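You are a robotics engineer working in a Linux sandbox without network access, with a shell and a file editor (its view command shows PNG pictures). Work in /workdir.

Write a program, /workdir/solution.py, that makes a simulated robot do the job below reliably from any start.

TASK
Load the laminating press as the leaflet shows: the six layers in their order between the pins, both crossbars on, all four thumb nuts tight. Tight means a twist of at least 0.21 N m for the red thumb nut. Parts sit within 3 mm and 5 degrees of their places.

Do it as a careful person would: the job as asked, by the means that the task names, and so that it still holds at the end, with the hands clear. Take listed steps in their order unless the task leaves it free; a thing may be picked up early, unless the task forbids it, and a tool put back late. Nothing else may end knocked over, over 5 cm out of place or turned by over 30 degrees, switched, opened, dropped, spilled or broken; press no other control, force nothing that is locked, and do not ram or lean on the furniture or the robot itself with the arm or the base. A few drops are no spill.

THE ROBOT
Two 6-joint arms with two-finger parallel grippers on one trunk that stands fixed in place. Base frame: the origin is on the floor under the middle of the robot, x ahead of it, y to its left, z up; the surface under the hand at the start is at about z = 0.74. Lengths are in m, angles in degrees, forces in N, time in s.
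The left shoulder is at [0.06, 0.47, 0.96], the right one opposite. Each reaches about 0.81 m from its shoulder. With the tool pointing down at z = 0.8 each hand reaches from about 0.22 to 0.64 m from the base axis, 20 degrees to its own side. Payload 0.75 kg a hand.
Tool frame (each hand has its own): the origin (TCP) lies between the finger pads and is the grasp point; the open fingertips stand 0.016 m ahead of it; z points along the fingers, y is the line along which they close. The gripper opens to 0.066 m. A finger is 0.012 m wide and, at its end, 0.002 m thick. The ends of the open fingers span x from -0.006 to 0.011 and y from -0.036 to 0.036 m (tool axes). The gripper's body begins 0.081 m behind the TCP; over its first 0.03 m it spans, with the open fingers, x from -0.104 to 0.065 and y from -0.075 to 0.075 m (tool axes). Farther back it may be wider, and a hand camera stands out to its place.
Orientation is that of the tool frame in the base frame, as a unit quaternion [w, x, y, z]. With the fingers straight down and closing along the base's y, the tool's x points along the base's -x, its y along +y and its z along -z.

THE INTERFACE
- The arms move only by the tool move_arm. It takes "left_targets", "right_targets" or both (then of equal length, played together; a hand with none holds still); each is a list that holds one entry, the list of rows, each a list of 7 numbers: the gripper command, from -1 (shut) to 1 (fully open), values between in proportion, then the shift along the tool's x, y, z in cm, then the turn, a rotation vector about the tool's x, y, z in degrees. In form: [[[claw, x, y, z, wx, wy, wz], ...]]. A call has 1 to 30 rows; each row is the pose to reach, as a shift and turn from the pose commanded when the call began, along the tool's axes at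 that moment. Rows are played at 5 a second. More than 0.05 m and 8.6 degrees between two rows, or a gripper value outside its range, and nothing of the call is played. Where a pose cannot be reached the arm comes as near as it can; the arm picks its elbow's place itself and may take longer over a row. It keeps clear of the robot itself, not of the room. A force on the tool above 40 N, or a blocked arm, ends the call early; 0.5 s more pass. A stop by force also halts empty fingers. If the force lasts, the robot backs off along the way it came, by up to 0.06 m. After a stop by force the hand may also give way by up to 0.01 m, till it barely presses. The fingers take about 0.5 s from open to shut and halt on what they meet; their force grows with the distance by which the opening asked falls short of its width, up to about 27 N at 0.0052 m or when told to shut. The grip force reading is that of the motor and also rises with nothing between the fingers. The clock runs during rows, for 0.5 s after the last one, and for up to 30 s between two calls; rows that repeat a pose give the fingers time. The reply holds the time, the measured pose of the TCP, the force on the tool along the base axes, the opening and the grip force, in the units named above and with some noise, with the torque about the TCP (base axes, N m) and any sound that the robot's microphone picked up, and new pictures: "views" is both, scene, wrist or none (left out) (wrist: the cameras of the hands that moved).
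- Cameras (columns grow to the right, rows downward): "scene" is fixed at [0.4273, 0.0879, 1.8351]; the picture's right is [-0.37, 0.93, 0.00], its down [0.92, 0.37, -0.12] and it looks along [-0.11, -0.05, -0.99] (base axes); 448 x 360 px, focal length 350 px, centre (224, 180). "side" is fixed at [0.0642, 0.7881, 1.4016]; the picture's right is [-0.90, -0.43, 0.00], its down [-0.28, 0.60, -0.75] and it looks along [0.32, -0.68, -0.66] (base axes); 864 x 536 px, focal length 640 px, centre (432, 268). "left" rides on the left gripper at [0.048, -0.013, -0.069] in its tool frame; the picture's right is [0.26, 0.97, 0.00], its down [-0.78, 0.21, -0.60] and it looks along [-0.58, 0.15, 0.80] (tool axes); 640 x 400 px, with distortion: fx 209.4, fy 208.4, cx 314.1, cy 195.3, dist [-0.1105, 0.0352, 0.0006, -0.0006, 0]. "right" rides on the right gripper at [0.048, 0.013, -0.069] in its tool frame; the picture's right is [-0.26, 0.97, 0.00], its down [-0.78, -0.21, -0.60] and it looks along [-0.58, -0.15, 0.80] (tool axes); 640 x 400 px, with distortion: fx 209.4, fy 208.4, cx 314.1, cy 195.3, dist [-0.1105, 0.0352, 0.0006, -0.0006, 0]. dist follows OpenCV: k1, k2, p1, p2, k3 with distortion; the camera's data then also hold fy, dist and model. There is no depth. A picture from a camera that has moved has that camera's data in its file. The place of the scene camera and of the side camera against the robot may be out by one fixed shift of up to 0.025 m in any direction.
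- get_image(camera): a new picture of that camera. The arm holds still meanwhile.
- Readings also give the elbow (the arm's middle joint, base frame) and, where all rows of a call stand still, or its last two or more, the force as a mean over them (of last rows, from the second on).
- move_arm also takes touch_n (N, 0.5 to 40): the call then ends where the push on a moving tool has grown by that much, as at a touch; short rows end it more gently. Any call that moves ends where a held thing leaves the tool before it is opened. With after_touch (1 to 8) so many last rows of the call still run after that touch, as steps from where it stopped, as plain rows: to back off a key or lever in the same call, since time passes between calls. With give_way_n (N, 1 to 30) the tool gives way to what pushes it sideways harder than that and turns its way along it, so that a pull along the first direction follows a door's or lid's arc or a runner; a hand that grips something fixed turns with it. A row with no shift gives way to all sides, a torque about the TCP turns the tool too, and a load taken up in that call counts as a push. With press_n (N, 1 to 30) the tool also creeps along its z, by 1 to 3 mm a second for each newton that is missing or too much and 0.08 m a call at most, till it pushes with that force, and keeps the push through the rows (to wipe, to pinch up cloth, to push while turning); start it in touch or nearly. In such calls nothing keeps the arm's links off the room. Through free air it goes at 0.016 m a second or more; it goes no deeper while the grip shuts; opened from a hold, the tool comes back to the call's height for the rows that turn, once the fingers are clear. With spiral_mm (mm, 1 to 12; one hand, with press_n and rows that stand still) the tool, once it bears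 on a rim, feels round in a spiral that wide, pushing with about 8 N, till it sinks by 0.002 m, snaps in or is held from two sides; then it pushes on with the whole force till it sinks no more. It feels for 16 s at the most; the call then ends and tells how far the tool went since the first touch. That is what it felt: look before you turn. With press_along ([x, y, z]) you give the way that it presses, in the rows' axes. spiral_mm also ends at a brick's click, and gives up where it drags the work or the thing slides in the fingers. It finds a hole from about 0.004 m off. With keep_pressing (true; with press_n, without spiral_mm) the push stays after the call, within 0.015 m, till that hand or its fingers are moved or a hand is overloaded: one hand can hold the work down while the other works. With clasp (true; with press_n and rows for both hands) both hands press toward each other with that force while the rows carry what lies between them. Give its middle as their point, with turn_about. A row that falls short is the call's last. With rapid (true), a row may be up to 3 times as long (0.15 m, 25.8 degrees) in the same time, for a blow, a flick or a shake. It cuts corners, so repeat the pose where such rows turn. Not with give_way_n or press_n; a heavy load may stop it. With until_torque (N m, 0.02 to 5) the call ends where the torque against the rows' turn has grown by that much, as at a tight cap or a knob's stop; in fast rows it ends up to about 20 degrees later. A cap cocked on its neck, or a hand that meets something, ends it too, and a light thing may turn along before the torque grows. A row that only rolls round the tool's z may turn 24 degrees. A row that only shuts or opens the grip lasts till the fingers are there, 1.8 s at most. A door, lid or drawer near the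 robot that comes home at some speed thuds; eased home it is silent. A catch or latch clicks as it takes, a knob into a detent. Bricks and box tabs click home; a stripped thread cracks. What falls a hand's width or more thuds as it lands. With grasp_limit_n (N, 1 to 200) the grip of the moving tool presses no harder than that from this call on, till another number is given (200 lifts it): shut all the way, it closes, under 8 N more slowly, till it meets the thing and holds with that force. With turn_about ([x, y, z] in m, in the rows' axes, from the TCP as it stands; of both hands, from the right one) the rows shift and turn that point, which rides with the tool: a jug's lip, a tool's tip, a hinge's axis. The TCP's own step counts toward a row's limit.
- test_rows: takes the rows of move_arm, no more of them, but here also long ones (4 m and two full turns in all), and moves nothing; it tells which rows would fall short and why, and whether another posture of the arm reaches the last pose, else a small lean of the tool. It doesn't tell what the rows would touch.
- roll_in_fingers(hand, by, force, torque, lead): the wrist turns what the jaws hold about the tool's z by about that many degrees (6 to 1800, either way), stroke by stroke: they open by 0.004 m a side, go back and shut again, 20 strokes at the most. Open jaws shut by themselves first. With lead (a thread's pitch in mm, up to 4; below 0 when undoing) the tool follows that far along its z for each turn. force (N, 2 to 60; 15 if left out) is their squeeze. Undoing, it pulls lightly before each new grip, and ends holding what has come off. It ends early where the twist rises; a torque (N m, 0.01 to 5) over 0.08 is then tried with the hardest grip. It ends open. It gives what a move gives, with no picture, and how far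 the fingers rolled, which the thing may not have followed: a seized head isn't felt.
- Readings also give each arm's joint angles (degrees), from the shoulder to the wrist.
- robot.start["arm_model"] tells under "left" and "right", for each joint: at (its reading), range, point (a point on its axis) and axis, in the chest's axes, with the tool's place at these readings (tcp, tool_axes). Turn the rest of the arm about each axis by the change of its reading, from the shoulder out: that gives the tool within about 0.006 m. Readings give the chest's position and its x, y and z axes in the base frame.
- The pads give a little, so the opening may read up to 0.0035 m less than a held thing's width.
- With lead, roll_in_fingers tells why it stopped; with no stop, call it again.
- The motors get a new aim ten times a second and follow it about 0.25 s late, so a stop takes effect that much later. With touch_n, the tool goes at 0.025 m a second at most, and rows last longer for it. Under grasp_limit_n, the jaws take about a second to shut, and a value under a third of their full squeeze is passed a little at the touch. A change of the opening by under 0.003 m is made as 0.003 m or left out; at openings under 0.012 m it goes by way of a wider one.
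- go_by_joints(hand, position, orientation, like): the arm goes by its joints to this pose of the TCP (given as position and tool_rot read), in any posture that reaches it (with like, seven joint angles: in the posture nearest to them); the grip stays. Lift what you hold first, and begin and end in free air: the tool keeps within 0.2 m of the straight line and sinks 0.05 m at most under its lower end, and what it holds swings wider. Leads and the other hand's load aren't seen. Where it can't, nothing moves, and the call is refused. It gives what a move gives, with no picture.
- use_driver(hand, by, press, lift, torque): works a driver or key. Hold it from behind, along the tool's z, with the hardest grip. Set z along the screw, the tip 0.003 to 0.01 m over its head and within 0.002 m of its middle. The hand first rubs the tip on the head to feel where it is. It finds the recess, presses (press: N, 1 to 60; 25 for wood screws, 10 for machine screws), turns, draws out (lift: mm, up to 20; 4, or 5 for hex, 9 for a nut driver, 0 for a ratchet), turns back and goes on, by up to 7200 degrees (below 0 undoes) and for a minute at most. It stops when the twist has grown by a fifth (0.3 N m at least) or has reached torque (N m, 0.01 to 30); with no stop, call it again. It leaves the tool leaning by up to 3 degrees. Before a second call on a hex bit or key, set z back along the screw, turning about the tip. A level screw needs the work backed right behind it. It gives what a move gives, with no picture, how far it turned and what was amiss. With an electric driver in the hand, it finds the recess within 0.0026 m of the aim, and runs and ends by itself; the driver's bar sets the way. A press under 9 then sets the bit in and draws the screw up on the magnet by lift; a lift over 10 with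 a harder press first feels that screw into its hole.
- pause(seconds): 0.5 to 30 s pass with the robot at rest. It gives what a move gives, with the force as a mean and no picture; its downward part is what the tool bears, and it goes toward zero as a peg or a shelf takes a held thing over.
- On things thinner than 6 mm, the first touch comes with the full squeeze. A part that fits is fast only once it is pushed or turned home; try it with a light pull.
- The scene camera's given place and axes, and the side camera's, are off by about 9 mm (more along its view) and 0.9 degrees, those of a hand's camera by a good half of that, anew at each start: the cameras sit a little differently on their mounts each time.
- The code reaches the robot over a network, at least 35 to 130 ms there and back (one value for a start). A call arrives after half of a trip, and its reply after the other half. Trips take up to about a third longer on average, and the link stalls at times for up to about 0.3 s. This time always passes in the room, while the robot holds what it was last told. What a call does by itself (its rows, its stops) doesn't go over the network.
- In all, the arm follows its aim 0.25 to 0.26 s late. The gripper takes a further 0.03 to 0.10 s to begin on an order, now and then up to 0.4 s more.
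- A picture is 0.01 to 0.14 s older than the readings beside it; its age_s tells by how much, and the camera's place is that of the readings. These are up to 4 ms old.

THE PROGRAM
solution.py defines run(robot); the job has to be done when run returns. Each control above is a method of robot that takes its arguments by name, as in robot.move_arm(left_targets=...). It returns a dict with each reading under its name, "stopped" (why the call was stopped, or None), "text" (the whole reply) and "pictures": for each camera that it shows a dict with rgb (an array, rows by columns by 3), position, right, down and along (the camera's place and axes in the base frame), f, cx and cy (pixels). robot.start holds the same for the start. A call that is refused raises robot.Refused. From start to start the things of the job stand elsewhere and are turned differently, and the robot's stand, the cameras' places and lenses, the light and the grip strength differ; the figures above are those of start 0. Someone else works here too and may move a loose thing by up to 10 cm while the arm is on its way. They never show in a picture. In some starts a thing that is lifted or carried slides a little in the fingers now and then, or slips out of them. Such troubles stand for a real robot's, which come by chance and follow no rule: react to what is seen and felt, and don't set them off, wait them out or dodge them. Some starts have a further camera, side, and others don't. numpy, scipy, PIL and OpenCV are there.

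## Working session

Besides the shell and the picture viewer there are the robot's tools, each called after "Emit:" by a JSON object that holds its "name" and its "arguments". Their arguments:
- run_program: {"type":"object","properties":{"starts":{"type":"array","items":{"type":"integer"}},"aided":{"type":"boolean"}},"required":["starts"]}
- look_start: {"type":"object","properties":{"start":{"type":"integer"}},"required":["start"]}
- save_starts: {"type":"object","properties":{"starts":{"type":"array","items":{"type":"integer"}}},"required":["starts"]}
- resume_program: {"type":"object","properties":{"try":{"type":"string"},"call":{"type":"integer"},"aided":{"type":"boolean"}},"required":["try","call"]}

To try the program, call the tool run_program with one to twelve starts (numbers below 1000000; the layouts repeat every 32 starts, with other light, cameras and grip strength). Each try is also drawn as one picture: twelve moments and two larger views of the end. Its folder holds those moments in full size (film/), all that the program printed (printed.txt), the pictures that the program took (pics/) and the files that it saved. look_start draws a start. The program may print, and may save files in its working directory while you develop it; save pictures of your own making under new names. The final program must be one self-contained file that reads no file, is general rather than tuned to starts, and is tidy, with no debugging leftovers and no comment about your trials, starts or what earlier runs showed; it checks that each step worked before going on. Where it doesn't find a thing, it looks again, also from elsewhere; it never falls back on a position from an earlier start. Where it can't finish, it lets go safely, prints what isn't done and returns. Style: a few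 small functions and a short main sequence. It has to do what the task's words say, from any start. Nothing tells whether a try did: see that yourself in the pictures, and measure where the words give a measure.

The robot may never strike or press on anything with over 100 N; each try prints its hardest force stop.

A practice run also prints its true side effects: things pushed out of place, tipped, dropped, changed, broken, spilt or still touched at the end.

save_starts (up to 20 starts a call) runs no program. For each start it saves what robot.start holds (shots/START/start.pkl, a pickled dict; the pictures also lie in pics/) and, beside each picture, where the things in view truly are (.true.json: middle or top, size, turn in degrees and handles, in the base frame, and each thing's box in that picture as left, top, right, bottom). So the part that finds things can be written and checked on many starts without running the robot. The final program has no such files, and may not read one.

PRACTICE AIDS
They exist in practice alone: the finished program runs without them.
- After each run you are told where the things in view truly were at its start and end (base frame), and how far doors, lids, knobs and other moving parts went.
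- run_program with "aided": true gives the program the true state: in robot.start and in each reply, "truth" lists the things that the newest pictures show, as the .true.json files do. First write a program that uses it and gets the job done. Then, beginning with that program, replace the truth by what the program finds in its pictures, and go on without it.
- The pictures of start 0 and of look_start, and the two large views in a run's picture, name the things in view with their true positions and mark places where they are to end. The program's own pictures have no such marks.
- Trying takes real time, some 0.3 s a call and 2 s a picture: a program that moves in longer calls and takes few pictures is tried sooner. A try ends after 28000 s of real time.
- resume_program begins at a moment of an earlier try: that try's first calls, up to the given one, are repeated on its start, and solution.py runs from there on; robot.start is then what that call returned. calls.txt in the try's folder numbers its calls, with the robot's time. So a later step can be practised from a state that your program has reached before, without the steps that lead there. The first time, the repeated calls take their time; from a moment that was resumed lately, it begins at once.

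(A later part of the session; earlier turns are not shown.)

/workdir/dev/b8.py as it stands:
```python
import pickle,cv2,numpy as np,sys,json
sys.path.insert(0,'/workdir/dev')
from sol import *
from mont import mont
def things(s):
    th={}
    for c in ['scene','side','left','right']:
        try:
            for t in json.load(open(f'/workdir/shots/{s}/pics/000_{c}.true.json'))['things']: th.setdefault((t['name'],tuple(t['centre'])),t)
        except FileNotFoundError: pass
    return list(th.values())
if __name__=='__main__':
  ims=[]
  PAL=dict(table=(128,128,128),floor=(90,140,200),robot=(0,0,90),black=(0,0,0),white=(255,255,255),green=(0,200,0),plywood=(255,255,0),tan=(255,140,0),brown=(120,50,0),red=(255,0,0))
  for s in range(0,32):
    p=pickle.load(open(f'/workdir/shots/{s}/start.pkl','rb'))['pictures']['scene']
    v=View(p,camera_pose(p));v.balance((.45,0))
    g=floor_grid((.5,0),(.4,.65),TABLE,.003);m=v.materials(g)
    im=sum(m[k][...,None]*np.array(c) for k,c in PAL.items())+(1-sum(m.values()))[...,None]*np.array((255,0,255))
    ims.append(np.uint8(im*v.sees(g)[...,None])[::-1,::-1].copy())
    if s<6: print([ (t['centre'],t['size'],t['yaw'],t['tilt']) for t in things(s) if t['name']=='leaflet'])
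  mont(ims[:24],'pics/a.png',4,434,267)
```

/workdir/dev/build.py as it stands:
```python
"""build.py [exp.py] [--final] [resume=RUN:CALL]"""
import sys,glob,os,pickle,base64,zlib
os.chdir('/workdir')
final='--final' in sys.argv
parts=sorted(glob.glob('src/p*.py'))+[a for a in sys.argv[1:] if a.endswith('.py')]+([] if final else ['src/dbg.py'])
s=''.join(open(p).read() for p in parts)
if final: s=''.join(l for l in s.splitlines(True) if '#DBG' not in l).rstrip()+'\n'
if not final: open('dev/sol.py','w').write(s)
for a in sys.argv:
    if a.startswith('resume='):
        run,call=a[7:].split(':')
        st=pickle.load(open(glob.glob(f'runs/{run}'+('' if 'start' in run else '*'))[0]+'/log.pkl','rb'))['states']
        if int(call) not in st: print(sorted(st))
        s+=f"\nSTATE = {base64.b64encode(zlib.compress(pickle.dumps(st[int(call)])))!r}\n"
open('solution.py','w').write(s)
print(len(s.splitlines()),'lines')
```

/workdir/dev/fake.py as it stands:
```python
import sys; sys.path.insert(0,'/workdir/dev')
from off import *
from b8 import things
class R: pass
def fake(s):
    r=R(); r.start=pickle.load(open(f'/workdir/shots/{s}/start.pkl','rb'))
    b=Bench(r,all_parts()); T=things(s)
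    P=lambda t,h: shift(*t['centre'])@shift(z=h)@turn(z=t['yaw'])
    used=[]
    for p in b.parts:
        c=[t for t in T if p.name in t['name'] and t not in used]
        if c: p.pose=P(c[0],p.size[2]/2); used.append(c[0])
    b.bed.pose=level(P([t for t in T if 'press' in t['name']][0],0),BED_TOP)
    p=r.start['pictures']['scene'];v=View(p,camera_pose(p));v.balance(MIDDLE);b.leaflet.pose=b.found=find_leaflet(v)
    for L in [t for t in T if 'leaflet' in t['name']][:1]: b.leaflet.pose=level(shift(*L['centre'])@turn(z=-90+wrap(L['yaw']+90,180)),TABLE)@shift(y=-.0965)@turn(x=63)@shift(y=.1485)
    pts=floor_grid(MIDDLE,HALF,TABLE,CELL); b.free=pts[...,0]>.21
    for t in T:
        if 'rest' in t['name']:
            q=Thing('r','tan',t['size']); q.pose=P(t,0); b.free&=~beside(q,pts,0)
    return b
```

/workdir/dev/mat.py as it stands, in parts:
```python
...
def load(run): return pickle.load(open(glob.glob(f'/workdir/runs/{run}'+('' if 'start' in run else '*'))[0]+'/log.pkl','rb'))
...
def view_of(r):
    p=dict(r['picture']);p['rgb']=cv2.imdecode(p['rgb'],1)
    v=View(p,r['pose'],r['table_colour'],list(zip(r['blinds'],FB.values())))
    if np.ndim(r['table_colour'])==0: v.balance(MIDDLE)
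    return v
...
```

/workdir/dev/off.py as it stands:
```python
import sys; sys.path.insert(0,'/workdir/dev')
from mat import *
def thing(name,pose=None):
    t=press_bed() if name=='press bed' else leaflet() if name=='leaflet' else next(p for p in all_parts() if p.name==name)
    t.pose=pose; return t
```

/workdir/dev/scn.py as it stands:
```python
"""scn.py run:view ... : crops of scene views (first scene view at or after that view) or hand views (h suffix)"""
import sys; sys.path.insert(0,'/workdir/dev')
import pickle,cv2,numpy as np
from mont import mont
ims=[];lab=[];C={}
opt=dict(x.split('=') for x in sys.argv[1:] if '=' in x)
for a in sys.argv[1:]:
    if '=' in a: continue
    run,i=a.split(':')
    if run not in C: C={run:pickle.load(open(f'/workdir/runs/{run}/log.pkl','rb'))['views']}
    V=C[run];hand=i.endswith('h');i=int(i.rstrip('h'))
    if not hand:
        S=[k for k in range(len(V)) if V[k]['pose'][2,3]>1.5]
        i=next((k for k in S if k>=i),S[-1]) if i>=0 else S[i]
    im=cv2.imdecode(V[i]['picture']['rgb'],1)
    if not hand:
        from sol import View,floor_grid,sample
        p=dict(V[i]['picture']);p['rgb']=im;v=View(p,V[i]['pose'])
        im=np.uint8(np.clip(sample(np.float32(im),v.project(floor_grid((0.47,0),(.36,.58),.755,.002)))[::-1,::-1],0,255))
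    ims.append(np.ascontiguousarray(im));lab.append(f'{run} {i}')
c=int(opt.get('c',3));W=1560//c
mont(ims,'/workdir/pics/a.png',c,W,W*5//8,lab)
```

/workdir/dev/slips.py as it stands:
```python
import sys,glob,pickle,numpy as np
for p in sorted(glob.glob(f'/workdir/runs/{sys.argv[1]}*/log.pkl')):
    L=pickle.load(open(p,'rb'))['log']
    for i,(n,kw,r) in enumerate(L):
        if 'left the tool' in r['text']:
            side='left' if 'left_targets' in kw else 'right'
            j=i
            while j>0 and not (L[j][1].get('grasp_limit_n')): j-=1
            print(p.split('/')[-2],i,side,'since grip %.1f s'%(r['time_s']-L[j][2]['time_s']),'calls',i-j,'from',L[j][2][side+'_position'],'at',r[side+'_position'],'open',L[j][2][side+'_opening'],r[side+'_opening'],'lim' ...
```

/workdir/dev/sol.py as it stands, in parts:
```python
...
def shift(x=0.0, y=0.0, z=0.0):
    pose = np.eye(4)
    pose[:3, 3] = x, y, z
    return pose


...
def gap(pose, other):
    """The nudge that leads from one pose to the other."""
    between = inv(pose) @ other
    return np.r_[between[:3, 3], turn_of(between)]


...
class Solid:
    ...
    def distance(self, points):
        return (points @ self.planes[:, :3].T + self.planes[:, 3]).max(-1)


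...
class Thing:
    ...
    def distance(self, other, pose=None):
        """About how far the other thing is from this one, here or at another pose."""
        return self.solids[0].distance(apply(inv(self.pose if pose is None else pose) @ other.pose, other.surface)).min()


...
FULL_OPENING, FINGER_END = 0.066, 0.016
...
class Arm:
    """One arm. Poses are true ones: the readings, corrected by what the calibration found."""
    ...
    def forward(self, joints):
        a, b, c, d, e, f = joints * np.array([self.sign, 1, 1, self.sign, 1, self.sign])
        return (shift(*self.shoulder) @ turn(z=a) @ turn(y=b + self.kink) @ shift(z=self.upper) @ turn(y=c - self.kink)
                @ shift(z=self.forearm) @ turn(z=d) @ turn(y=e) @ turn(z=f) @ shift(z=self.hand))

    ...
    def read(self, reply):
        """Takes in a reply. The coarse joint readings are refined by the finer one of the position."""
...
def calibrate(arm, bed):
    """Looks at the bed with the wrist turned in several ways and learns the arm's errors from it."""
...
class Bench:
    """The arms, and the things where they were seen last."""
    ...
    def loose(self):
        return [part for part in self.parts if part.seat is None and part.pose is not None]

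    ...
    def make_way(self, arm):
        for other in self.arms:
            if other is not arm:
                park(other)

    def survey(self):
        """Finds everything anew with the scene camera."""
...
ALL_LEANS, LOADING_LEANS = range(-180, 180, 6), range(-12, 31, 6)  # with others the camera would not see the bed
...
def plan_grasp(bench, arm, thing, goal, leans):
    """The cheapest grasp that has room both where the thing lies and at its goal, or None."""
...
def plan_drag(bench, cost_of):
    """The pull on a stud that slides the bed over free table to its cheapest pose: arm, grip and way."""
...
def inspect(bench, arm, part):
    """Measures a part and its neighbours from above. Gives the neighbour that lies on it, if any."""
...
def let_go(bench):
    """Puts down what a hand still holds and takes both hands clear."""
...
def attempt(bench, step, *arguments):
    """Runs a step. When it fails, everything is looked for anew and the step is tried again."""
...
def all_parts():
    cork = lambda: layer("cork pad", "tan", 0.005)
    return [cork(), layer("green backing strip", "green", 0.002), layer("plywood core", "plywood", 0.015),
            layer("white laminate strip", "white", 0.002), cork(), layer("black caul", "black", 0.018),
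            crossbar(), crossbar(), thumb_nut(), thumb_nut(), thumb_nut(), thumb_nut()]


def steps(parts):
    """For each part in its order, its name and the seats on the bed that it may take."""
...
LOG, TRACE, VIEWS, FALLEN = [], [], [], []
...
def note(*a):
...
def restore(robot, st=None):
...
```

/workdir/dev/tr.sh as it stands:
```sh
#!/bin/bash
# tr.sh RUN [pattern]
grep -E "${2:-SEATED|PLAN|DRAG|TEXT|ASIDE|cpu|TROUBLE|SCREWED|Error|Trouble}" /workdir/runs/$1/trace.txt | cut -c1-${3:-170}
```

```bash
cd /workdir && cat > dev/drop.py <<'E'


PLAIN = PLAIN_KEYS
RNG = np.random.default_rng()
DROP = dict(left=None, todo=set())
_play = Arm.play


def _dplay(self, aims, **options):
    if self.load is None or id(self.load) not in DROP['todo'] or self.claw != -1:
        return _play(self, aims, **options)
    if DROP['left'] is None:
        DROP['left'] = RNG.uniform(0.02, 0.19 + norm((self.pose - BENCH[0].bed.pose)[:2, 3]))
    here = self.forward(self.aim)[:3, 3]
    for k, aim in enumerate(aims):
        there = self.forward(aim)[:3, 3]
        DROP['left'] -= norm(there - here); here = there
        if DROP['left'] < 0:
            origin = self.forward(self.aim)
            if k > 27:
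                _play(self, aims[:k - 5]); aims, k, origin = aims[k - 5:], 5, self.forward(self.aim)
            rows = [[-1, *(gap(origin, self.forward(a)) * np.repeat([100, 1], 3)).tolist()] for a in list(aims[:k + 1]) + [aims[min(k + 1, len(aims) - 1)]]]
            rows[-1][0] = rows[-2][0] = float(min(1, 2 * (self.opening + 0.012) / FULL_OPENING - 1))
            self.read(self.robot.move_arm(**{self.side + '_targets': [rows]}))
            self.aim = aims[min(k + 1, len(aims) - 1)] if not self.reply['stopped'] else self.joints.copy()
            self.robot.pause(seconds=1)
            note('DROPPED', self.load.name, self.pose, gap(BENCH[0].bed.pose, self.pose)[:3] * 1000)
            DROP['todo'].discard(id(self.load)); DROP['left'] = None
            _play(self, [self.aim] * 2, grasp_limit_n=200)
            return False
    return _play(self, aims, **options)


Arm.play = _dplay
BENCH = []
_plain = run


def run(robot):
    if any(np.allclose(robot.start['left_position'], k, atol=0.002) for k in PLAIN):
        return _plain(robot)
    bench = Bench(robot, all_parts()); BENCH.append(bench)
    bench.survey()
    for arm in bench.arms:
        bench.make_way(arm)
        calibrate(arm, bench.bed)
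    DROP['todo'] = {id(p) for p in bench.parts if RNG.random() < (P_LAYER if p.is_layer else P_SMALL)}
    failed = 0
    for name, seats in list(steps(bench.parts)):
        try:
            attempt(bench, load_part, name, seats)
        except Trouble as t:
            print('FAILED', name, t); note('FAILED', name, t)
            failed += 1
            bad = [p for p in bench.loose() if p.name == name and p.handled]
            if failed > 2 or not bad or bad[0].is_layer:
                break
            bad[0].name = 'old ' + name
            let_go(bench)
    bench.make_way(None)
    print('END', len(LOG))
E
cat > dev/mkdrop.sh <<'E'
#!/bin/bash
# mkdrop.sh P_LAYER P_SMALL plain starts...
cd /workdir; python3 - "$@" <<'P'
import sys,pickle
keys=[list(pickle.load(open(f'shots/{s}/start.pkl','rb'))['left_position']) for s in sys.argv[3:]]
open('/tmp/drop.py','w').write(open('dev/drop.py').read().replace('PLAIN_KEYS',repr([[float(x) for x in k] for k in keys])).replace('P_LAYER',sys.argv[1]).replace('P_SMALL',sys.argv[2]))
P
python3 dev/build.py /tmp/drop.py; python3 -c "import ast;ast.parse(open('solution.py').read())"; python3 -m pyflakes solution.py 2>/dev/null
E
chmod +x dev/mkdrop.sh; dev/mkdrop.sh 0.3 1 2 7 8 10; cat > dev/lint.py <<'E'
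import sys,builtins,dis,types
src=open('/workdir/solution.py').read();g={};exec(compile(src,'s','exec'),g)
def walk(c):
    for i in dis.get_instructions(c):
        if i.opname=='LOAD_GLOBAL' and i.argval not in g and not hasattr(builtins,i.argval): print('undefined',i.argval,c.co_name)
    for k in c.co_consts:
        if isinstance(k,types.CodeType): walk(k)
walk(compile(src,'s','exec'))
import re
for n in set(re.findall(r'def (\w+)',src))|set(re.findall(r'\b[A-Z][A-Z_]{2,}\b',src.split('import pickle')[0])):
    if len(re.findall(r'\b'+n+r'\b',src))<2 and n in g or ('def '+n in src and len(re.findall(r'\b'+n+r'\b',src))<2): print('unused',n)
E
python3 dev/lint.py; cat > dev/t.py <<'E'
from fake import *
import time
D=load('022_start7');k=sorted(D['states'])[-1]
class Rb:
    def get_image(self,camera): return {'pictures':{'scene':view_of(D['views'][67]).picture}}
b=restore(Rb(),D['states'][k]);b.make_way=lambda a:0
t=time.time();b.survey();print(time.time()-t);print('\n'.join(TRACE))
import sol
sol.look_down_on=lambda *a:view_of(D['views'][68])
p=b.parts[3];t=time.time();print(inspect(b,b.arms[0],p),time.time()-t)
print(plan_grasp(b,b.arms[0],p,b.bed.pose@shift(z=.024),LOADING_LEANS))
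p.fell=True;t=time.time();print(inspect(b,b.arms[0],p),time.time()-t);print('\n'.join(TRACE[-3:]))
print(plan_drag(b,lambda pose: -min(0.045, b.bed.distance(p, pose)))[2])
E
python3 dev/t.py
```

```text
1534 lines
undefined STATE restore
unused restore
unused __getattr__
2.3229918479919434
0 v1: scene bed <0.3612 -0.0046 0.7696 y177.1 t0.0> 0.3046 0.9278
0 v1: scene white laminate strip <0.3810 0.1090 0.7560 y3.0 t0.0> 0.8689
None 0.6357197761535645
None
None 12.11170482635498
0 v2:   measure white laminate strip <0.3820 0.1120 0.7560 y6.0 t0.0> 0.5583 <0.3875 0.1103 0.7419 y4.3 t0.3> 1 <0.3873 0.1102 0.7419 y4.4 t0.7> 1 None
0 v5: FALLEN white laminate strip <0.3875 0.1103 0.7419 y4.3 t0.3> 0.8579 <0.3872 0.1102 0.7418 y4.4 t0.8> [0.0145 -0.003 1.00] None
0 v5:   measure thumb nut <0.5230 0.1685 0.7543 y0.0 t0.0> 0.7097 <0.5236 0.1695 0.7549 y0.0 t0.3> 0.9668 <0.5239 0.1695 0.7542 y0.1 t2.5> 0.982 None
[ 0.024  -0.0416  0.    ]
```

Emit:
{"name": "run_program", "arguments": {"starts": [2,7,8,10,1,4,5,11,12,14,15,16], "aided": true}}

```text
start 2: the program ran to its end; ended at 1708 s after 760 calls; force stops 0; side effects: none; picture: runs/023_start2/film.png
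truly, at the start (base frame, m): press bed middle [0.429, -0.03, 0.8], turned -82.0 degrees; cork pad middle [0.477, 0.235, 0.756], turned -90.0 degrees; green backing strip middle [0.327, -0.365, 0.755], turned -81.0 degrees; plywood core middle [0.315, 0.314, 0.763], turned -64.0 degrees; white laminate strip middle [0.317, 0.234, 0.755], turned -90.0 degrees; cork pad middle [0.49, -0.339, 0.756], turned -81.0 degrees; black caul middle [0.37, -0.327, 0.764], turned 74.0 degrees; beech crossbar middle [0.603, 0.034, 0.749], turned -105.0 degrees; beech crossbar middle [0.612, -0.121, 0.749], turned -108.0 degrees; red thumb nut middle [0.691, 0.283, 0.749], turned 111.0 degrees; red thumb nut middle [0.56, 0.288, 0.749], turned -54.0 degrees; red thumb nut middle [0.619, -0.243, 0.749], turned -119.0 degrees; red thumb nut middle [0.679, -0.249, 0.749], turned -100.0 degrees; batten rest middle [0.397, 0.234, 0.747], turned -90.0 degrees; batten rest middle [0.411, -0.352, 0.747], turned -81.0 degrees
truly, at the end (base frame, m): press bed middle [0.359, -0.011, 0.8], turned -66.0 degrees; cork pad middle [0.359, -0.012, 0.796], turned -66.0 degrees; green backing strip middle [0.358, -0.011, 0.776], turned -66.0 degrees; plywood core middle [0.359, -0.012, 0.784], turned -66.0 degrees; white laminate strip middle [0.359, -0.011, 0.793], turned -66.0 degrees; cork pad middle [0.359, -0.011, 0.772], turned -66.0 degrees; black caul middle [0.359, -0.012, 0.808], turned 114.0 degrees; beech crossbar middle [0.338, 0.039, 0.826], turned -157.0 degrees; beech crossbar middle [0.381, -0.061, 0.826], turned -157.0 degrees; red thumb nut middle [0.382, 0.059, 0.844], turned -112.0 degrees; red thumb nut middle [0.291, 0.019, 0.844], turned 59.0 degrees; red thumb nut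 middle [0.335, -0.082, 0.844], turned -40.0 degrees; red thumb nut middle [0.427, -0.041, 0.844], turned -45.0 degrees
DONE

start 7: the program ran to its end; ended at 1922 s after 866 calls; force stops 0; side effects: none; picture: runs/023_start7/film.png
truly, at the start (base frame, m): press bed middle [0.399, -0.076, 0.8], turned 177.0 degrees; cork pad middle [0.474, 0.305, 0.756], turned -95.0 degrees; green backing strip middle [0.303, -0.283, 0.755], turned -90.0 degrees; plywood core middle [0.278, 0.18, 0.757], turned 77.0 degrees; white laminate strip middle [0.315, 0.319, 0.761], turned -95.0 degrees; cork pad middle [0.468, -0.284, 0.756], turned -90.0 degrees; black caul middle [0.318, -0.285, 0.765], turned -135.0 degrees; beech crossbar middle [0.605, 0.027, 0.749], turned -81.0 degrees; beech crossbar middle [0.574, -0.146, 0.749], turned 94.0 degrees; red thumb nut middle [0.584, 0.265, 0.749], turned -142.0 degrees; red thumb nut middle [0.515, 0.16, 0.749], turned -90.0 degrees; red thumb nut middle [0.655, -0.217, 0.749], turned 72.0 degrees; red thumb nut middle [0.679, -0.308, 0.749], turned 167.0 degrees; batten rest middle [0.394, 0.312, 0.747], turned -95.0 degrees; batten rest middle [0.388, -0.284, 0.747], turned -90.0 degrees; leaflet middle [0.745, 0.036, 0.873], turned -90.0 degrees
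truly, at the end (base frame, m): press bed middle [0.379, 0.01, 0.8], turned -180.0 degrees; cork pad middle [0.379, 0.01, 0.772], turned 0.0 degrees; green backing strip middle [0.379, 0.009, 0.776], turned -180.0 degrees; plywood core middle [0.378, 0.01, 0.784], turned -180.0 degrees; white laminate strip middle [0.379, 0.009, 0.793], turned 1.0 degrees; cork pad middle [0.378, 0.01, 0.796], turned -180.0 degrees; black caul middle [0.378, 0.01, 0.808], turned -180.0 degrees; beech crossbar middle [0.434, 0.011, 0.826], turned -89.0 degrees; beech crossbar middle [0.325, 0.01, 0.826], turned 90.0 degrees; red thumb nut middle [0.433, 0.06, 0.844], turned -150.0 degrees; red thumb nut middle [0.323, 0.059, 0.844], turned 19.0 degrees; red thumb nut middle [0.434, -0.04, 0.844], turned 102.0 degrees; red thumb nut middle [0.324, -0.041, 0.844], turned 179.0 degrees
DONE

start 8: the program ran to its end; ended at 1752 s after 762 calls; force stops 0; side effects: none; picture: runs/023_start8/film.png
truly, at the start (base frame, m): press bed middle [0.391, -0.003, 0.8], turned -82.0 degrees; cork pad middle [0.478, 0.324, 0.756], turned -78.0 degrees; green backing strip middle [0.304, -0.312, 0.755], turned -88.0 degrees; plywood core middle [0.335, 0.299, 0.763], turned -122.0 degrees; white laminate strip middle [0.321, 0.291, 0.755], turned -78.0 degrees; cork pad middle [0.469, -0.306, 0.756], turned -88.0 degrees; black caul middle [0.356, -0.338, 0.764], turned -58.0 degrees; beech crossbar middle [0.542, 0.093, 0.749], turned 112.0 degrees; beech crossbar middle [0.555, -0.1, 0.749], turned -116.0 degrees; red thumb nut middle [0.639, 0.25, 0.749], turned 160.0 degrees; red thumb nut middle [0.617, 0.187, 0.749], turned -75.0 degrees; red thumb nut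 middle [0.614, -0.244, 0.749], turned 32.0 degrees; red thumb nut middle [0.563, -0.338, 0.749], turned 136.0 degrees; batten rest middle [0.389, -0.309, 0.747], turned -88.0 degrees; batten rest middle [0.399, 0.308, 0.747], turned -78.0 degrees
truly, at the end (base frame, m): press bed middle [0.315, 0.067, 0.8], turned -91.0 degrees; cork pad middle [0.315, 0.067, 0.772], turned -91.0 degrees; green backing strip middle [0.315, 0.067, 0.776], turned -91.0 degrees; plywood core middle [0.315, 0.067, 0.784], turned -91.0 degrees; white laminate strip middle [0.315, 0.067, 0.793], turned -91.0 degrees; cork pad middle [0.314, 0.067, 0.796], turned -91.0 degrees; black caul middle [0.315, 0.067, 0.808], turned 89.0 degrees; beech crossbar middle [0.315, 0.123, 0.826], turned -1.0 degrees; beech crossbar middle [0.314, 0.012, 0.826], turned -1.0 degrees; red thumb nut middle [0.365, 0.122, 0.844], turned 151.0 degrees; red thumb nut middle [0.364, 0.012, 0.844], turned -81.0 degrees; red thumb nut middle [0.266, 0.123, 0.844], turned -149.0 degrees; red thumb nut middle [0.264, 0.013, 0.844], turned -93.0 degrees
DONE

start 10: the program ran to its end; ended at 1983 s after 878 calls; force stops 0; side effects: none; picture: runs/023_start10/film.png
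truly, at the start (base frame, m): press bed middle [0.401, 0.07, 0.8], turned 80.0 degrees; cork pad middle [0.526, 0.355, 0.756], turned -91.0 degrees; green backing strip middle [0.359, -0.259, 0.755], turned -79.0 degrees; plywood core middle [0.394, 0.361, 0.763], turned -129.0 degrees; white laminate strip middle [0.366, 0.357, 0.755], turned -91.0 degrees; cork pad middle [0.521, -0.228, 0.756], turned -79.0 degrees; black caul middle [0.415, -0.261, 0.764], turned -107.0 degrees; beech crossbar middle [0.544, 0.117, 0.749], turned -96.0 degrees; beech crossbar middle [0.574, -0.039, 0.749], turned -112.0 degrees; red thumb nut middle [0.693, 0.375, 0.749], turned -63.0 degrees; red thumb nut middle [0.678, 0.289, 0.749], turned 3.0 degrees; red thumb nut middle [0.667, -0.102, 0.749], turned -82.0 degrees; red thumb nut middle [0.641, -0.2, 0.749], turned -102.0 degrees; batten rest middle [0.442, -0.243, 0.747], turned -79.0 degrees; batten rest middle [0.446, 0.356, 0.747], turned -91.0 degrees
truly, at the end (base frame, m): press bed middle [0.36, -0.002, 0.8], turned 89.0 degrees; cork pad middle [0.36, -0.002, 0.772], turned -91.0 degrees; green backing strip middle [0.361, -0.002, 0.776], turned -91.0 degrees; plywood core middle [0.36, -0.002, 0.784], turned 89.0 degrees; white laminate strip middle [0.36, -0.001, 0.793], turned -91.0 degrees; cork pad middle [0.36, -0.002, 0.796], turned -91.0 degrees; black caul middle [0.36, -0.002, 0.808], turned -91.0 degrees; beech crossbar middle [0.361, 0.053, 0.826], turned 179.0 degrees; beech crossbar middle [0.359, -0.057, 0.826], turned -1.0 degrees; red thumb nut middle [0.311, 0.054, 0.844], turned 68.0 degrees; red thumb nut middle [0.411, 0.052, 0.843], turned 118.0 degrees; red thumb nut middle [0.409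, -0.058, 0.843], turned 180.0 degrees; red thumb nut middle [0.309, -0.056, 0.844], turned -1.0 degrees
DONE

start 1: the program ran to its end; ended at 2389 s after 867 calls; force stops 0; side effects: none; picture: runs/023_start1/film.png
truly, at the start (base frame, m): press bed middle [0.441, 0.056, 0.8], turned -178.0 degrees; cork pad middle [0.519, 0.265, 0.756], turned -105.0 degrees; green backing strip middle [0.361, -0.165, 0.755], turned -90.0 degrees; plywood core middle [0.47, 0.359, 0.76], turned -100.0 degrees; white laminate strip middle [0.364, 0.305, 0.755], turned -105.0 degrees; cork pad middle [0.526, -0.165, 0.756], turned -90.0 degrees; black caul middle [0.413, -0.161, 0.763], turned -90.0 degrees; beech crossbar middle [0.679, 0.166, 0.749], turned -87.0 degrees; beech crossbar middle [0.613, 0.15, 0.749], turned -93.0 degrees; red thumb nut middle [0.678, 0.363, 0.749], turned -63.0 degrees; red thumb nut middle [0.608, 0.343, 0.749], turned -104.0 degrees; red thumb nut middle [0.615, -0.077, 0.749], turned 126.0 degrees; red thumb nut middle [0.529, -0.305, 0.749], turned 89.0 degrees; batten rest middle [0.441, 0.285, 0.747], turned -105.0 degrees; batten rest middle [0.446, -0.165, 0.747], turned -90.0 degrees; leaflet middle [0.829, 0.173, 0.873], turned -92.0 degrees
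truly, at the end (base frame, m): press bed middle [0.421, 0.013, 0.8], turned -173.0 degrees; cork pad middle [0.422, 0.013, 0.772], turned 7.0 degrees; green backing strip middle [0.421, 0.013, 0.776], turned -173.0 degrees; plywood core middle [0.421, 0.013, 0.784], turned -173.0 degrees; white laminate strip middle [0.422, 0.012, 0.793], turned 7.0 degrees; cork pad middle [0.422, 0.012, 0.796], turned 7.0 degrees; black caul middle [0.422, 0.013, 0.807], turned 7.0 degrees; beech crossbar middle [0.476, 0.02, 0.825], turned -83.0 degrees; beech crossbar middle [0.366, 0.007, 0.825], turned 97.0 degrees; red thumb nut middle [0.47, 0.069, 0.851], turned -8.0 degrees; red thumb nut middle [0.361, 0.056, 0.851], turned 83.0 degrees; red thumb nut middle [0.482, -0.03, 0.851], turned -126.0 degrees; red thumb nut middle [0.373, -0.043, 0.851], turned -31.0 degrees
END 867

start 4: the program ran to its end; ended at 2419 s after 943 calls; force stops 0; side effects: none; picture: runs/023_start4/film.png
truly, at the start (base frame, m): press bed middle [0.356, -0.141, 0.8], turned 178.0 degrees; cork pad middle [0.422, 0.266, 0.756], turned -65.0 degrees; green backing strip middle [0.278, -0.366, 0.755], turned -93.0 degrees; plywood core middle [0.296, 0.025, 0.747], turned -7.0 degrees; white laminate strip middle [0.278, 0.198, 0.755], turned -65.0 degrees; cork pad middle [0.443, -0.375, 0.756], turned -93.0 degrees; black caul middle [0.258, -0.345, 0.765], turned -97.0 degrees; beech crossbar middle [0.546, 0.003, 0.749], turned -90.0 degrees; beech crossbar middle [0.536, -0.203, 0.749], turned -89.0 degrees; red thumb nut middle [0.554, 0.256, 0.749], turned -163.0 degrees; red thumb nut middle [0.462, 0.059, 0.749], turned -163.0 degrees; red thumb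 nut middle [0.637, -0.322, 0.749], turned 55.0 degrees; red thumb nut middle [0.587, -0.434, 0.749], turned -30.0 degrees; batten rest middle [0.35, 0.232, 0.747], turned -65.0 degrees; batten rest middle [0.363, -0.371, 0.747], turned -93.0 degrees; leaflet middle [0.681, -0.063, 0.873], turned -92.0 degrees
truly, at the end (base frame, m): press bed middle [0.327, -0.094, 0.8], turned -179.0 degrees; cork pad middle [0.422, 0.266, 0.756], turned -65.0 degrees; green backing strip middle [0.327, -0.095, 0.776], turned -179.0 degrees; plywood core middle [0.589, 0.421, 0.747], turned -60.0 degrees; white laminate strip middle [0.278, 0.198, 0.755], turned -65.0 degrees; cork pad middle [0.327, -0.094, 0.772], turned -179.0 degrees; black caul middle [0.329, -0.525, 0.749], turned 179.0 degrees; beech crossbar middle [0.546, 0.003, 0.749], turned -90.0 degrees; beech crossbar middle [0.536, -0.203, 0.749], turned -89.0 degrees; red thumb nut middle [0.554, 0.256, 0.749], turned -163.0 degrees; red thumb nut middle [0.462, 0.059, 0.749], turned -163.0 degrees; red thumb nut middle [0.637, -0.322, 0.749], turned 55.0 degrees; red thumb nut middle [0.587, -0.434, 0.749], turned -30.0 degrees
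FAILED plywood core the plywood core cannot be brought to the press
END 943

start 5: the program ran to its end; ended at 1640 s after 642 calls; force stops 0; side effects: none; picture: runs/023_start5/film.png
truly, at the start (base frame, m): press bed middle [0.356, -0.015, 0.8], turned -89.0 degrees; cork pad middle [0.416, 0.304, 0.756], turned -91.0 degrees; green backing strip middle [0.271, -0.286, 0.755], turned -88.0 degrees; plywood core middle [0.33, 0.272, 0.761], turned 76.0 degrees; white laminate strip middle [0.257, 0.308, 0.755], turned -91.0 degrees; cork pad middle [0.436, -0.281, 0.756], turned -88.0 degrees; black caul middle [0.287, -0.36, 0.765], turned -112.0 degrees; beech crossbar middle [0.479, 0.089, 0.749], turned -83.0 degrees; beech crossbar middle [0.557, -0.083, 0.749], turned -82.0 degrees; red thumb nut middle [0.631, 0.316, 0.749], turned -123.0 degrees; red thumb nut middle [0.6, 0.124, 0.749], turned -84.0 degrees; red thumb nut middle [0.566, -0.191, 0.749], turned -113.0 degrees; red thumb nut middle [0.549, -0.384, 0.749], turned 129.0 degrees; batten rest middle [0.356, -0.284, 0.747], turned -88.0 degrees; batten rest middle [0.337, 0.306, 0.747], turned -91.0 degrees
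truly, at the end (base frame, m): press bed middle [0.356, -0.015, 0.8], turned -89.0 degrees; cork pad middle [0.355, -0.015, 0.772], turned -89.0 degrees; green backing strip middle [0.356, -0.015, 0.776], turned -89.0 degrees; plywood core middle [0.355, -0.015, 0.784], turned 91.0 degrees; white laminate strip middle [0.355, -0.015, 0.793], turned -89.0 degrees; cork pad middle [0.356, -0.015, 0.796], turned -89.0 degrees; black caul middle [0.356, -0.016, 0.807], turned -89.0 degrees; beech crossbar middle [0.355, 0.039, 0.825], turned 2.0 degrees; beech crossbar middle [0.357, -0.07, 0.825], turned -178.0 degrees; red thumb nut middle [0.304, 0.039, 0.851], turned 24.0 degrees; red thumb nut middle [0.404, 0.041, 0.851], turned 80.0 degrees; red thumb nut middle [0.407, -0.069, 0.851], turned -163.0 degrees; red thumb nut middle [0.307, -0.071, 0.851], turned 132.0 degrees
END 642

start 11: the program ran to its end; ended at 2287 s after 844 calls; force stops 0; side effects: none; picture: runs/023_start11/film.png
truly, at the start (base frame, m): press bed middle [0.437, 0.001, 0.8], turned -104.0 degrees; cork pad middle [0.471, 0.274, 0.756], turned -90.0 degrees; green backing strip middle [0.314, -0.301, 0.755], turned -100.0 degrees; plywood core middle [0.311, 0.358, 0.763], turned 101.0 degrees; white laminate strip middle [0.311, 0.273, 0.755], turned -90.0 degrees; cork pad middle [0.477, -0.329, 0.756], turned -100.0 degrees; black caul middle [0.309, -0.355, 0.765], turned -134.0 degrees; beech crossbar middle [0.603, 0.072, 0.749], turned -87.0 degrees; beech crossbar middle [0.597, -0.086, 0.749], turned -92.0 degrees; red thumb nut middle [0.615, 0.259, 0.749], turned -97.0 degrees; red thumb nut middle [0.615, 0.181, 0.749], turned -80.0 degrees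; red thumb nut middle [0.594, -0.234, 0.749], turned -76.0 degrees; red thumb nut middle [0.594, -0.384, 0.749], turned 126.0 degrees; batten rest middle [0.391, 0.273, 0.747], turned -90.0 degrees; batten rest middle [0.398, -0.315, 0.747], turned -100.0 degrees
truly, at the end (base frame, m): press bed middle [0.339, -0.015, 0.8], turned -102.0 degrees; cork pad middle [0.339, -0.015, 0.796], turned -102.0 degrees; green backing strip middle [0.339, -0.015, 0.776], turned -102.0 degrees; plywood core middle [0.339, -0.014, 0.784], turned 78.0 degrees; white laminate strip middle [0.339, -0.014, 0.793], turned -102.0 degrees; cork pad middle [0.339, -0.015, 0.772], turned -102.0 degrees; black caul middle [0.339, -0.015, 0.807], turned -102.0 degrees; beech crossbar middle [0.351, 0.038, 0.825], turned -12.0 degrees; beech crossbar middle [0.328, -0.068, 0.825], turned -12.0 degrees; red thumb nut middle [0.301, 0.049, 0.851], turned -144.0 degrees; red thumb nut middle [0.352, 0.029, 0.843], turned 38.0 degrees; red thumb nut middle [0.376, -0.079, 0.851], turned -138.0 degrees; red thumb nut middle [0.278, -0.058, 0.851], turned 26.0 degrees
FAILED thumb nut the thumb nut is not where it was
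END 844

start 12: the program ran to its end; ended at 2140 s after 803 calls; force stops 0; side effects: none; picture: runs/023_start12/film.png
truly, at the start (base frame, m): press bed middle [0.393, -0.017, 0.8], turned -99.0 degrees; cork pad middle [0.478, 0.3, 0.756], turned -79.0 degrees; green backing strip middle [0.311, -0.316, 0.755], turned -91.0 degrees; plywood core middle [0.351, 0.334, 0.763], turned -54.0 degrees; white laminate strip middle [0.321, 0.268, 0.755], turned -79.0 degrees; cork pad middle [0.476, -0.32, 0.756], turned -91.0 degrees; black caul middle [0.36, -0.344, 0.764], turned -67.0 degrees; beech crossbar middle [0.626, 0.062, 0.749], turned -94.0 degrees; beech crossbar middle [0.551, -0.014, 0.749], turned 112.0 degrees; red thumb nut middle [0.652, 0.282, 0.749], turned 12.0 degrees; red thumb nut middle [0.576, 0.257, 0.749], turned -67.0 degrees; red thumb nut middle [0.575, -0.129, 0.749], turned -129.0 degrees; red thumb nut middle [0.621, -0.299, 0.749], turned 86.0 degrees; batten rest middle [0.399, 0.284, 0.747], turned -79.0 degrees; batten rest middle [0.396, -0.318, 0.747], turned -91.0 degrees
truly, at the end (base frame, m): press bed middle [0.353, -0.007, 0.8], turned -112.0 degrees; cork pad middle [0.352, -0.007, 0.796], turned -112.0 degrees; green backing strip middle [0.353, -0.007, 0.776], turned -112.0 degrees; plywood core middle [0.353, -0.008, 0.784], turned -112.0 degrees; white laminate strip middle [0.354, -0.007, 0.793], turned -112.0 degrees; cork pad middle [0.352, -0.007, 0.772], turned -112.0 degrees; black caul middle [0.352, -0.008, 0.807], turned 68.0 degrees; beech crossbar middle [0.373, 0.045, 0.825], turned -22.0 degrees; beech crossbar middle [0.333, -0.058, 0.825], turned 158.0 degrees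; red thumb nut middle [0.42, 0.025, 0.851], turned -110.0 degrees; red thumb nut middle [0.327, 0.062, 0.851], turned 91.0 degrees; red thumb nut middle [0.379, -0.077, 0.851], turned -151.0 degrees; red thumb nut middle [0.286, -0.04, 0.851], turned -68.0 degrees
END 803

start 14: the program ran to its end; ended at 1821 s after 683 calls; force stops 0; side effects: none; picture: runs/023_start14/film.png
truly, at the start (base frame, m): press bed middle [0.401, -0.012, 0.8], turned -173.0 degrees; cork pad middle [0.47, 0.271, 0.756], turned -97.0 degrees; green backing strip middle [0.312, -0.24, 0.755], turned -90.0 degrees; plywood core middle [0.341, 0.373, 0.763], turned -19.0 degrees; white laminate strip middle [0.312, 0.292, 0.755], turned -97.0 degrees; cork pad middle [0.477, -0.241, 0.756], turned -90.0 degrees; black caul middle [0.349, -0.231, 0.765], turned 62.0 degrees; beech crossbar middle [0.575, 0.14, 0.749], turned -90.0 degrees; beech crossbar middle [0.582, -0.041, 0.749], turned -92.0 degrees; red thumb nut middle [0.694, 0.411, 0.749], turned -13.0 degrees; red thumb nut middle [0.576, 0.291, 0.749], turned 103.0 degrees; red thumb nut middle [0.57, -0.182, 0.749], turned -66.0 degrees; red thumb nut middle [0.631, -0.24, 0.749], turned -111.0 degrees; batten rest middle [0.391, 0.281, 0.747], turned -97.0 degrees; batten rest middle [0.397, -0.241, 0.747], turned -90.0 degrees; leaflet middle [0.747, 0.031, 0.873], turned -101.0 degrees
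truly, at the end (base frame, m): press bed middle [0.387, -0.014, 0.8], turned -179.0 degrees; cork pad middle [0.387, -0.013, 0.772], turned 1.0 degrees; green backing strip middle [0.388, -0.014, 0.776], turned -179.0 degrees; plywood core middle [0.388, -0.013, 0.784], turned 1.0 degrees; white laminate strip middle [0.388, -0.013, 0.793], turned 1.0 degrees; cork pad middle [0.388, -0.014, 0.796], turned -180.0 degrees; black caul middle [0.388, -0.014, 0.807], turned 0.0 degrees; beech crossbar middle [0.333, -0.014, 0.825], turned 90.0 degrees; beech crossbar middle [0.442, -0.013, 0.825], turned -90.0 degrees; red thumb nut middle [0.442, 0.037, 0.851], turned -37.0 degrees; red thumb nut middle [0.332, 0.036, 0.851], turned -127.0 degrees; red thumb nut middle [0.333, -0.064, 0.851], turned 152.0 degrees; red thumb nut middle [0.443, -0.063, 0.851], turned -11.0 degrees
END 683

start 15: the program ran to its end; ended at 557 s after 215 calls; force stops 0; side effects: none; picture: runs/023_start15/film.png
truly, at the start (base frame, m): press bed middle [0.377, 0.037, 0.8], turned -80.0 degrees; cork pad middle [0.423, 0.311, 0.756], turned -104.0 degrees; green backing strip middle [0.261, -0.265, 0.763], turned -81.0 degrees; plywood core middle [0.234, 0.091, 0.747], turned -92.0 degrees; white laminate strip middle [0.268, 0.35, 0.755], turned -104.0 degrees; cork pad middle [0.424, -0.238, 0.756], turned -81.0 degrees; black caul middle [0.322, -0.347, 0.761], turned -70.0 degrees; beech crossbar middle [0.545, 0.131, 0.749], turned -90.0 degrees; beech crossbar middle [0.519, -0.04, 0.749], turned -90.0 degrees; red thumb nut middle [0.53, 0.381, 0.749], turned 80.0 degrees; red thumb nut middle [0.525, 0.274, 0.749], turned -110.0 degrees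; red thumb nut middle [0.528, -0.192, 0.749], turned -18.0 degrees; red thumb nut middle [0.625, -0.172, 0.749], turned -170.0 degrees; batten rest middle [0.345, -0.251, 0.747], turned -81.0 degrees; batten rest middle [0.346, 0.331, 0.747], turned -104.0 degrees
truly, at the end (base frame, m): press bed middle [0.399, 0.053, 0.8], turned -90.0 degrees; cork pad middle [0.4, 0.053, 0.772], turned -90.0 degrees; green backing strip middle [0.261, -0.265, 0.763], turned -81.0 degrees; plywood core middle [0.234, 0.091, 0.747], turned -92.0 degrees; white laminate strip middle [0.268, 0.35, 0.755], turned -104.0 degrees; cork pad middle [0.424, -0.238, 0.756], turned -81.0 degrees; black caul middle [0.322, -0.347, 0.761], turned -70.0 degrees; beech crossbar middle [0.545, 0.131, 0.749], turned -90.0 degrees; beech crossbar middle [0.519, -0.04, 0.749], turned -90.0 degrees; red thumb nut middle [0.53, 0.381, 0.749], turned 80.0 degrees; red thumb nut middle [0.525, 0.274, 0.749], turned -110.0 degrees; red thumb nut middle [0.528, -0.192, 0.749], turned -18.0 degrees; red thumb nut middle [0.625, -0.172, 0.749], turned -170.0 degrees
FAILED green backing strip the left arm was stopped on its way
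END 215

start 16: the program ran to its end; ended at 2082 s after 814 calls; force stops 0; side effects: none; picture: runs/023_start16/film.png
truly, at the start (base frame, m): press bed middle [0.455, -0.056, 0.8], turned 97.0 degrees; cork pad middle [0.53, 0.226, 0.756], turned -94.0 degrees; green backing strip middle [0.378, -0.359, 0.755], turned -82.0 degrees; plywood core middle [0.442, 0.27, 0.762], turned 103.0 degrees; white laminate strip middle [0.37, 0.238, 0.755], turned -94.0 degrees; cork pad middle [0.542, -0.335, 0.756], turned -82.0 degrees; black caul middle [0.402, -0.43, 0.765], turned 60.0 degrees; beech crossbar middle [0.619, 0.036, 0.749], turned -79.0 degrees; beech crossbar middle [0.615, -0.134, 0.749], turned 64.0 degrees; red thumb nut middle [0.689, 0.186, 0.749], turned -65.0 degrees; red thumb nut middle [0.618, 0.197, 0.749], turned -87.0 degrees; red thumb nut middle [0.632, -0.255, 0.749], turned -82.0 degrees; red thumb nut middle [0.625, -0.38, 0.749], turned -75.0 degrees; batten rest middle [0.462, -0.347, 0.747], turned -82.0 degrees; batten rest middle [0.45, 0.232, 0.747], turned -94.0 degrees
truly, at the end (base frame, m): press bed middle [0.372, -0.028, 0.8], turned 92.0 degrees; cork pad middle [0.372, -0.027, 0.796], turned -88.0 degrees; green backing strip middle [0.372, -0.028, 0.776], turned -88.0 degrees; plywood core middle [0.372, -0.027, 0.784], turned 92.0 degrees; white laminate strip middle [0.372, -0.027, 0.793], turned -88.0 degrees; cork pad middle [0.373, -0.027, 0.772], turned -88.0 degrees; black caul middle [0.372, -0.028, 0.807], turned 92.0 degrees; beech crossbar middle [0.371, 0.026, 0.825], turned 2.0 degrees; beech crossbar middle [0.373, -0.082, 0.825], turned 2.0 degrees; red thumb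 nut middle [0.42, 0.029, 0.851], turned -40.0 degrees; red thumb nut middle [0.32, 0.026, 0.851], turned 35.0 degrees; red thumb nut middle [0.424, -0.081, 0.851], turned -127.0 degrees; red thumb nut middle [0.324, -0.084, 0.851], turned 68.0 degrees
END 814
```

```bash
cd /workdir; python3 dev/slips.py 023 | cut -c1-150; for s in 2 7 8 10; do echo "== $s picks $(grep -c '  at ' runs/023_start$s/trace.txt)"; dev/tr.sh 023_start$s 'TEXT|TROUBLE|FALLEN' 190 | uniq -f2 | head -14; done
```

```text
023_start10 377 left since grip 5.0 s calls 2 from [0.6884, 0.3706, 0.7648] at [0.6873, 0.3726, 0.902] open 0.0292 0.0 lim 200
023_start4 446 left since grip 4.4 s calls 2 from [0.4908, 0.4158, 0.7615] at [0.4903, 0.4167, 0.8375] open 0.0492 0.0 lim 200
== 2 picks 13
== 7 picks 13
== 8 picks 13
== 10 picks 15
378 v81:   TEXT move_arm heard: thud | stopped in row 10 (left hand): the held thing left the tool; the commanded pose is now the measured one
378 v81: TROUBLE the left arm was stopped on its way
390 v85: FALLEN thumb nut <0.6900 0.3580 0.7580 y0.0 t0.0> 0.9452 <0.6938 0.3588 0.7571 y0.0 t6.2> [0.0276 -0.10 0.99] [([0.689, 0.375, 0.749], -68.0, 0)]
```

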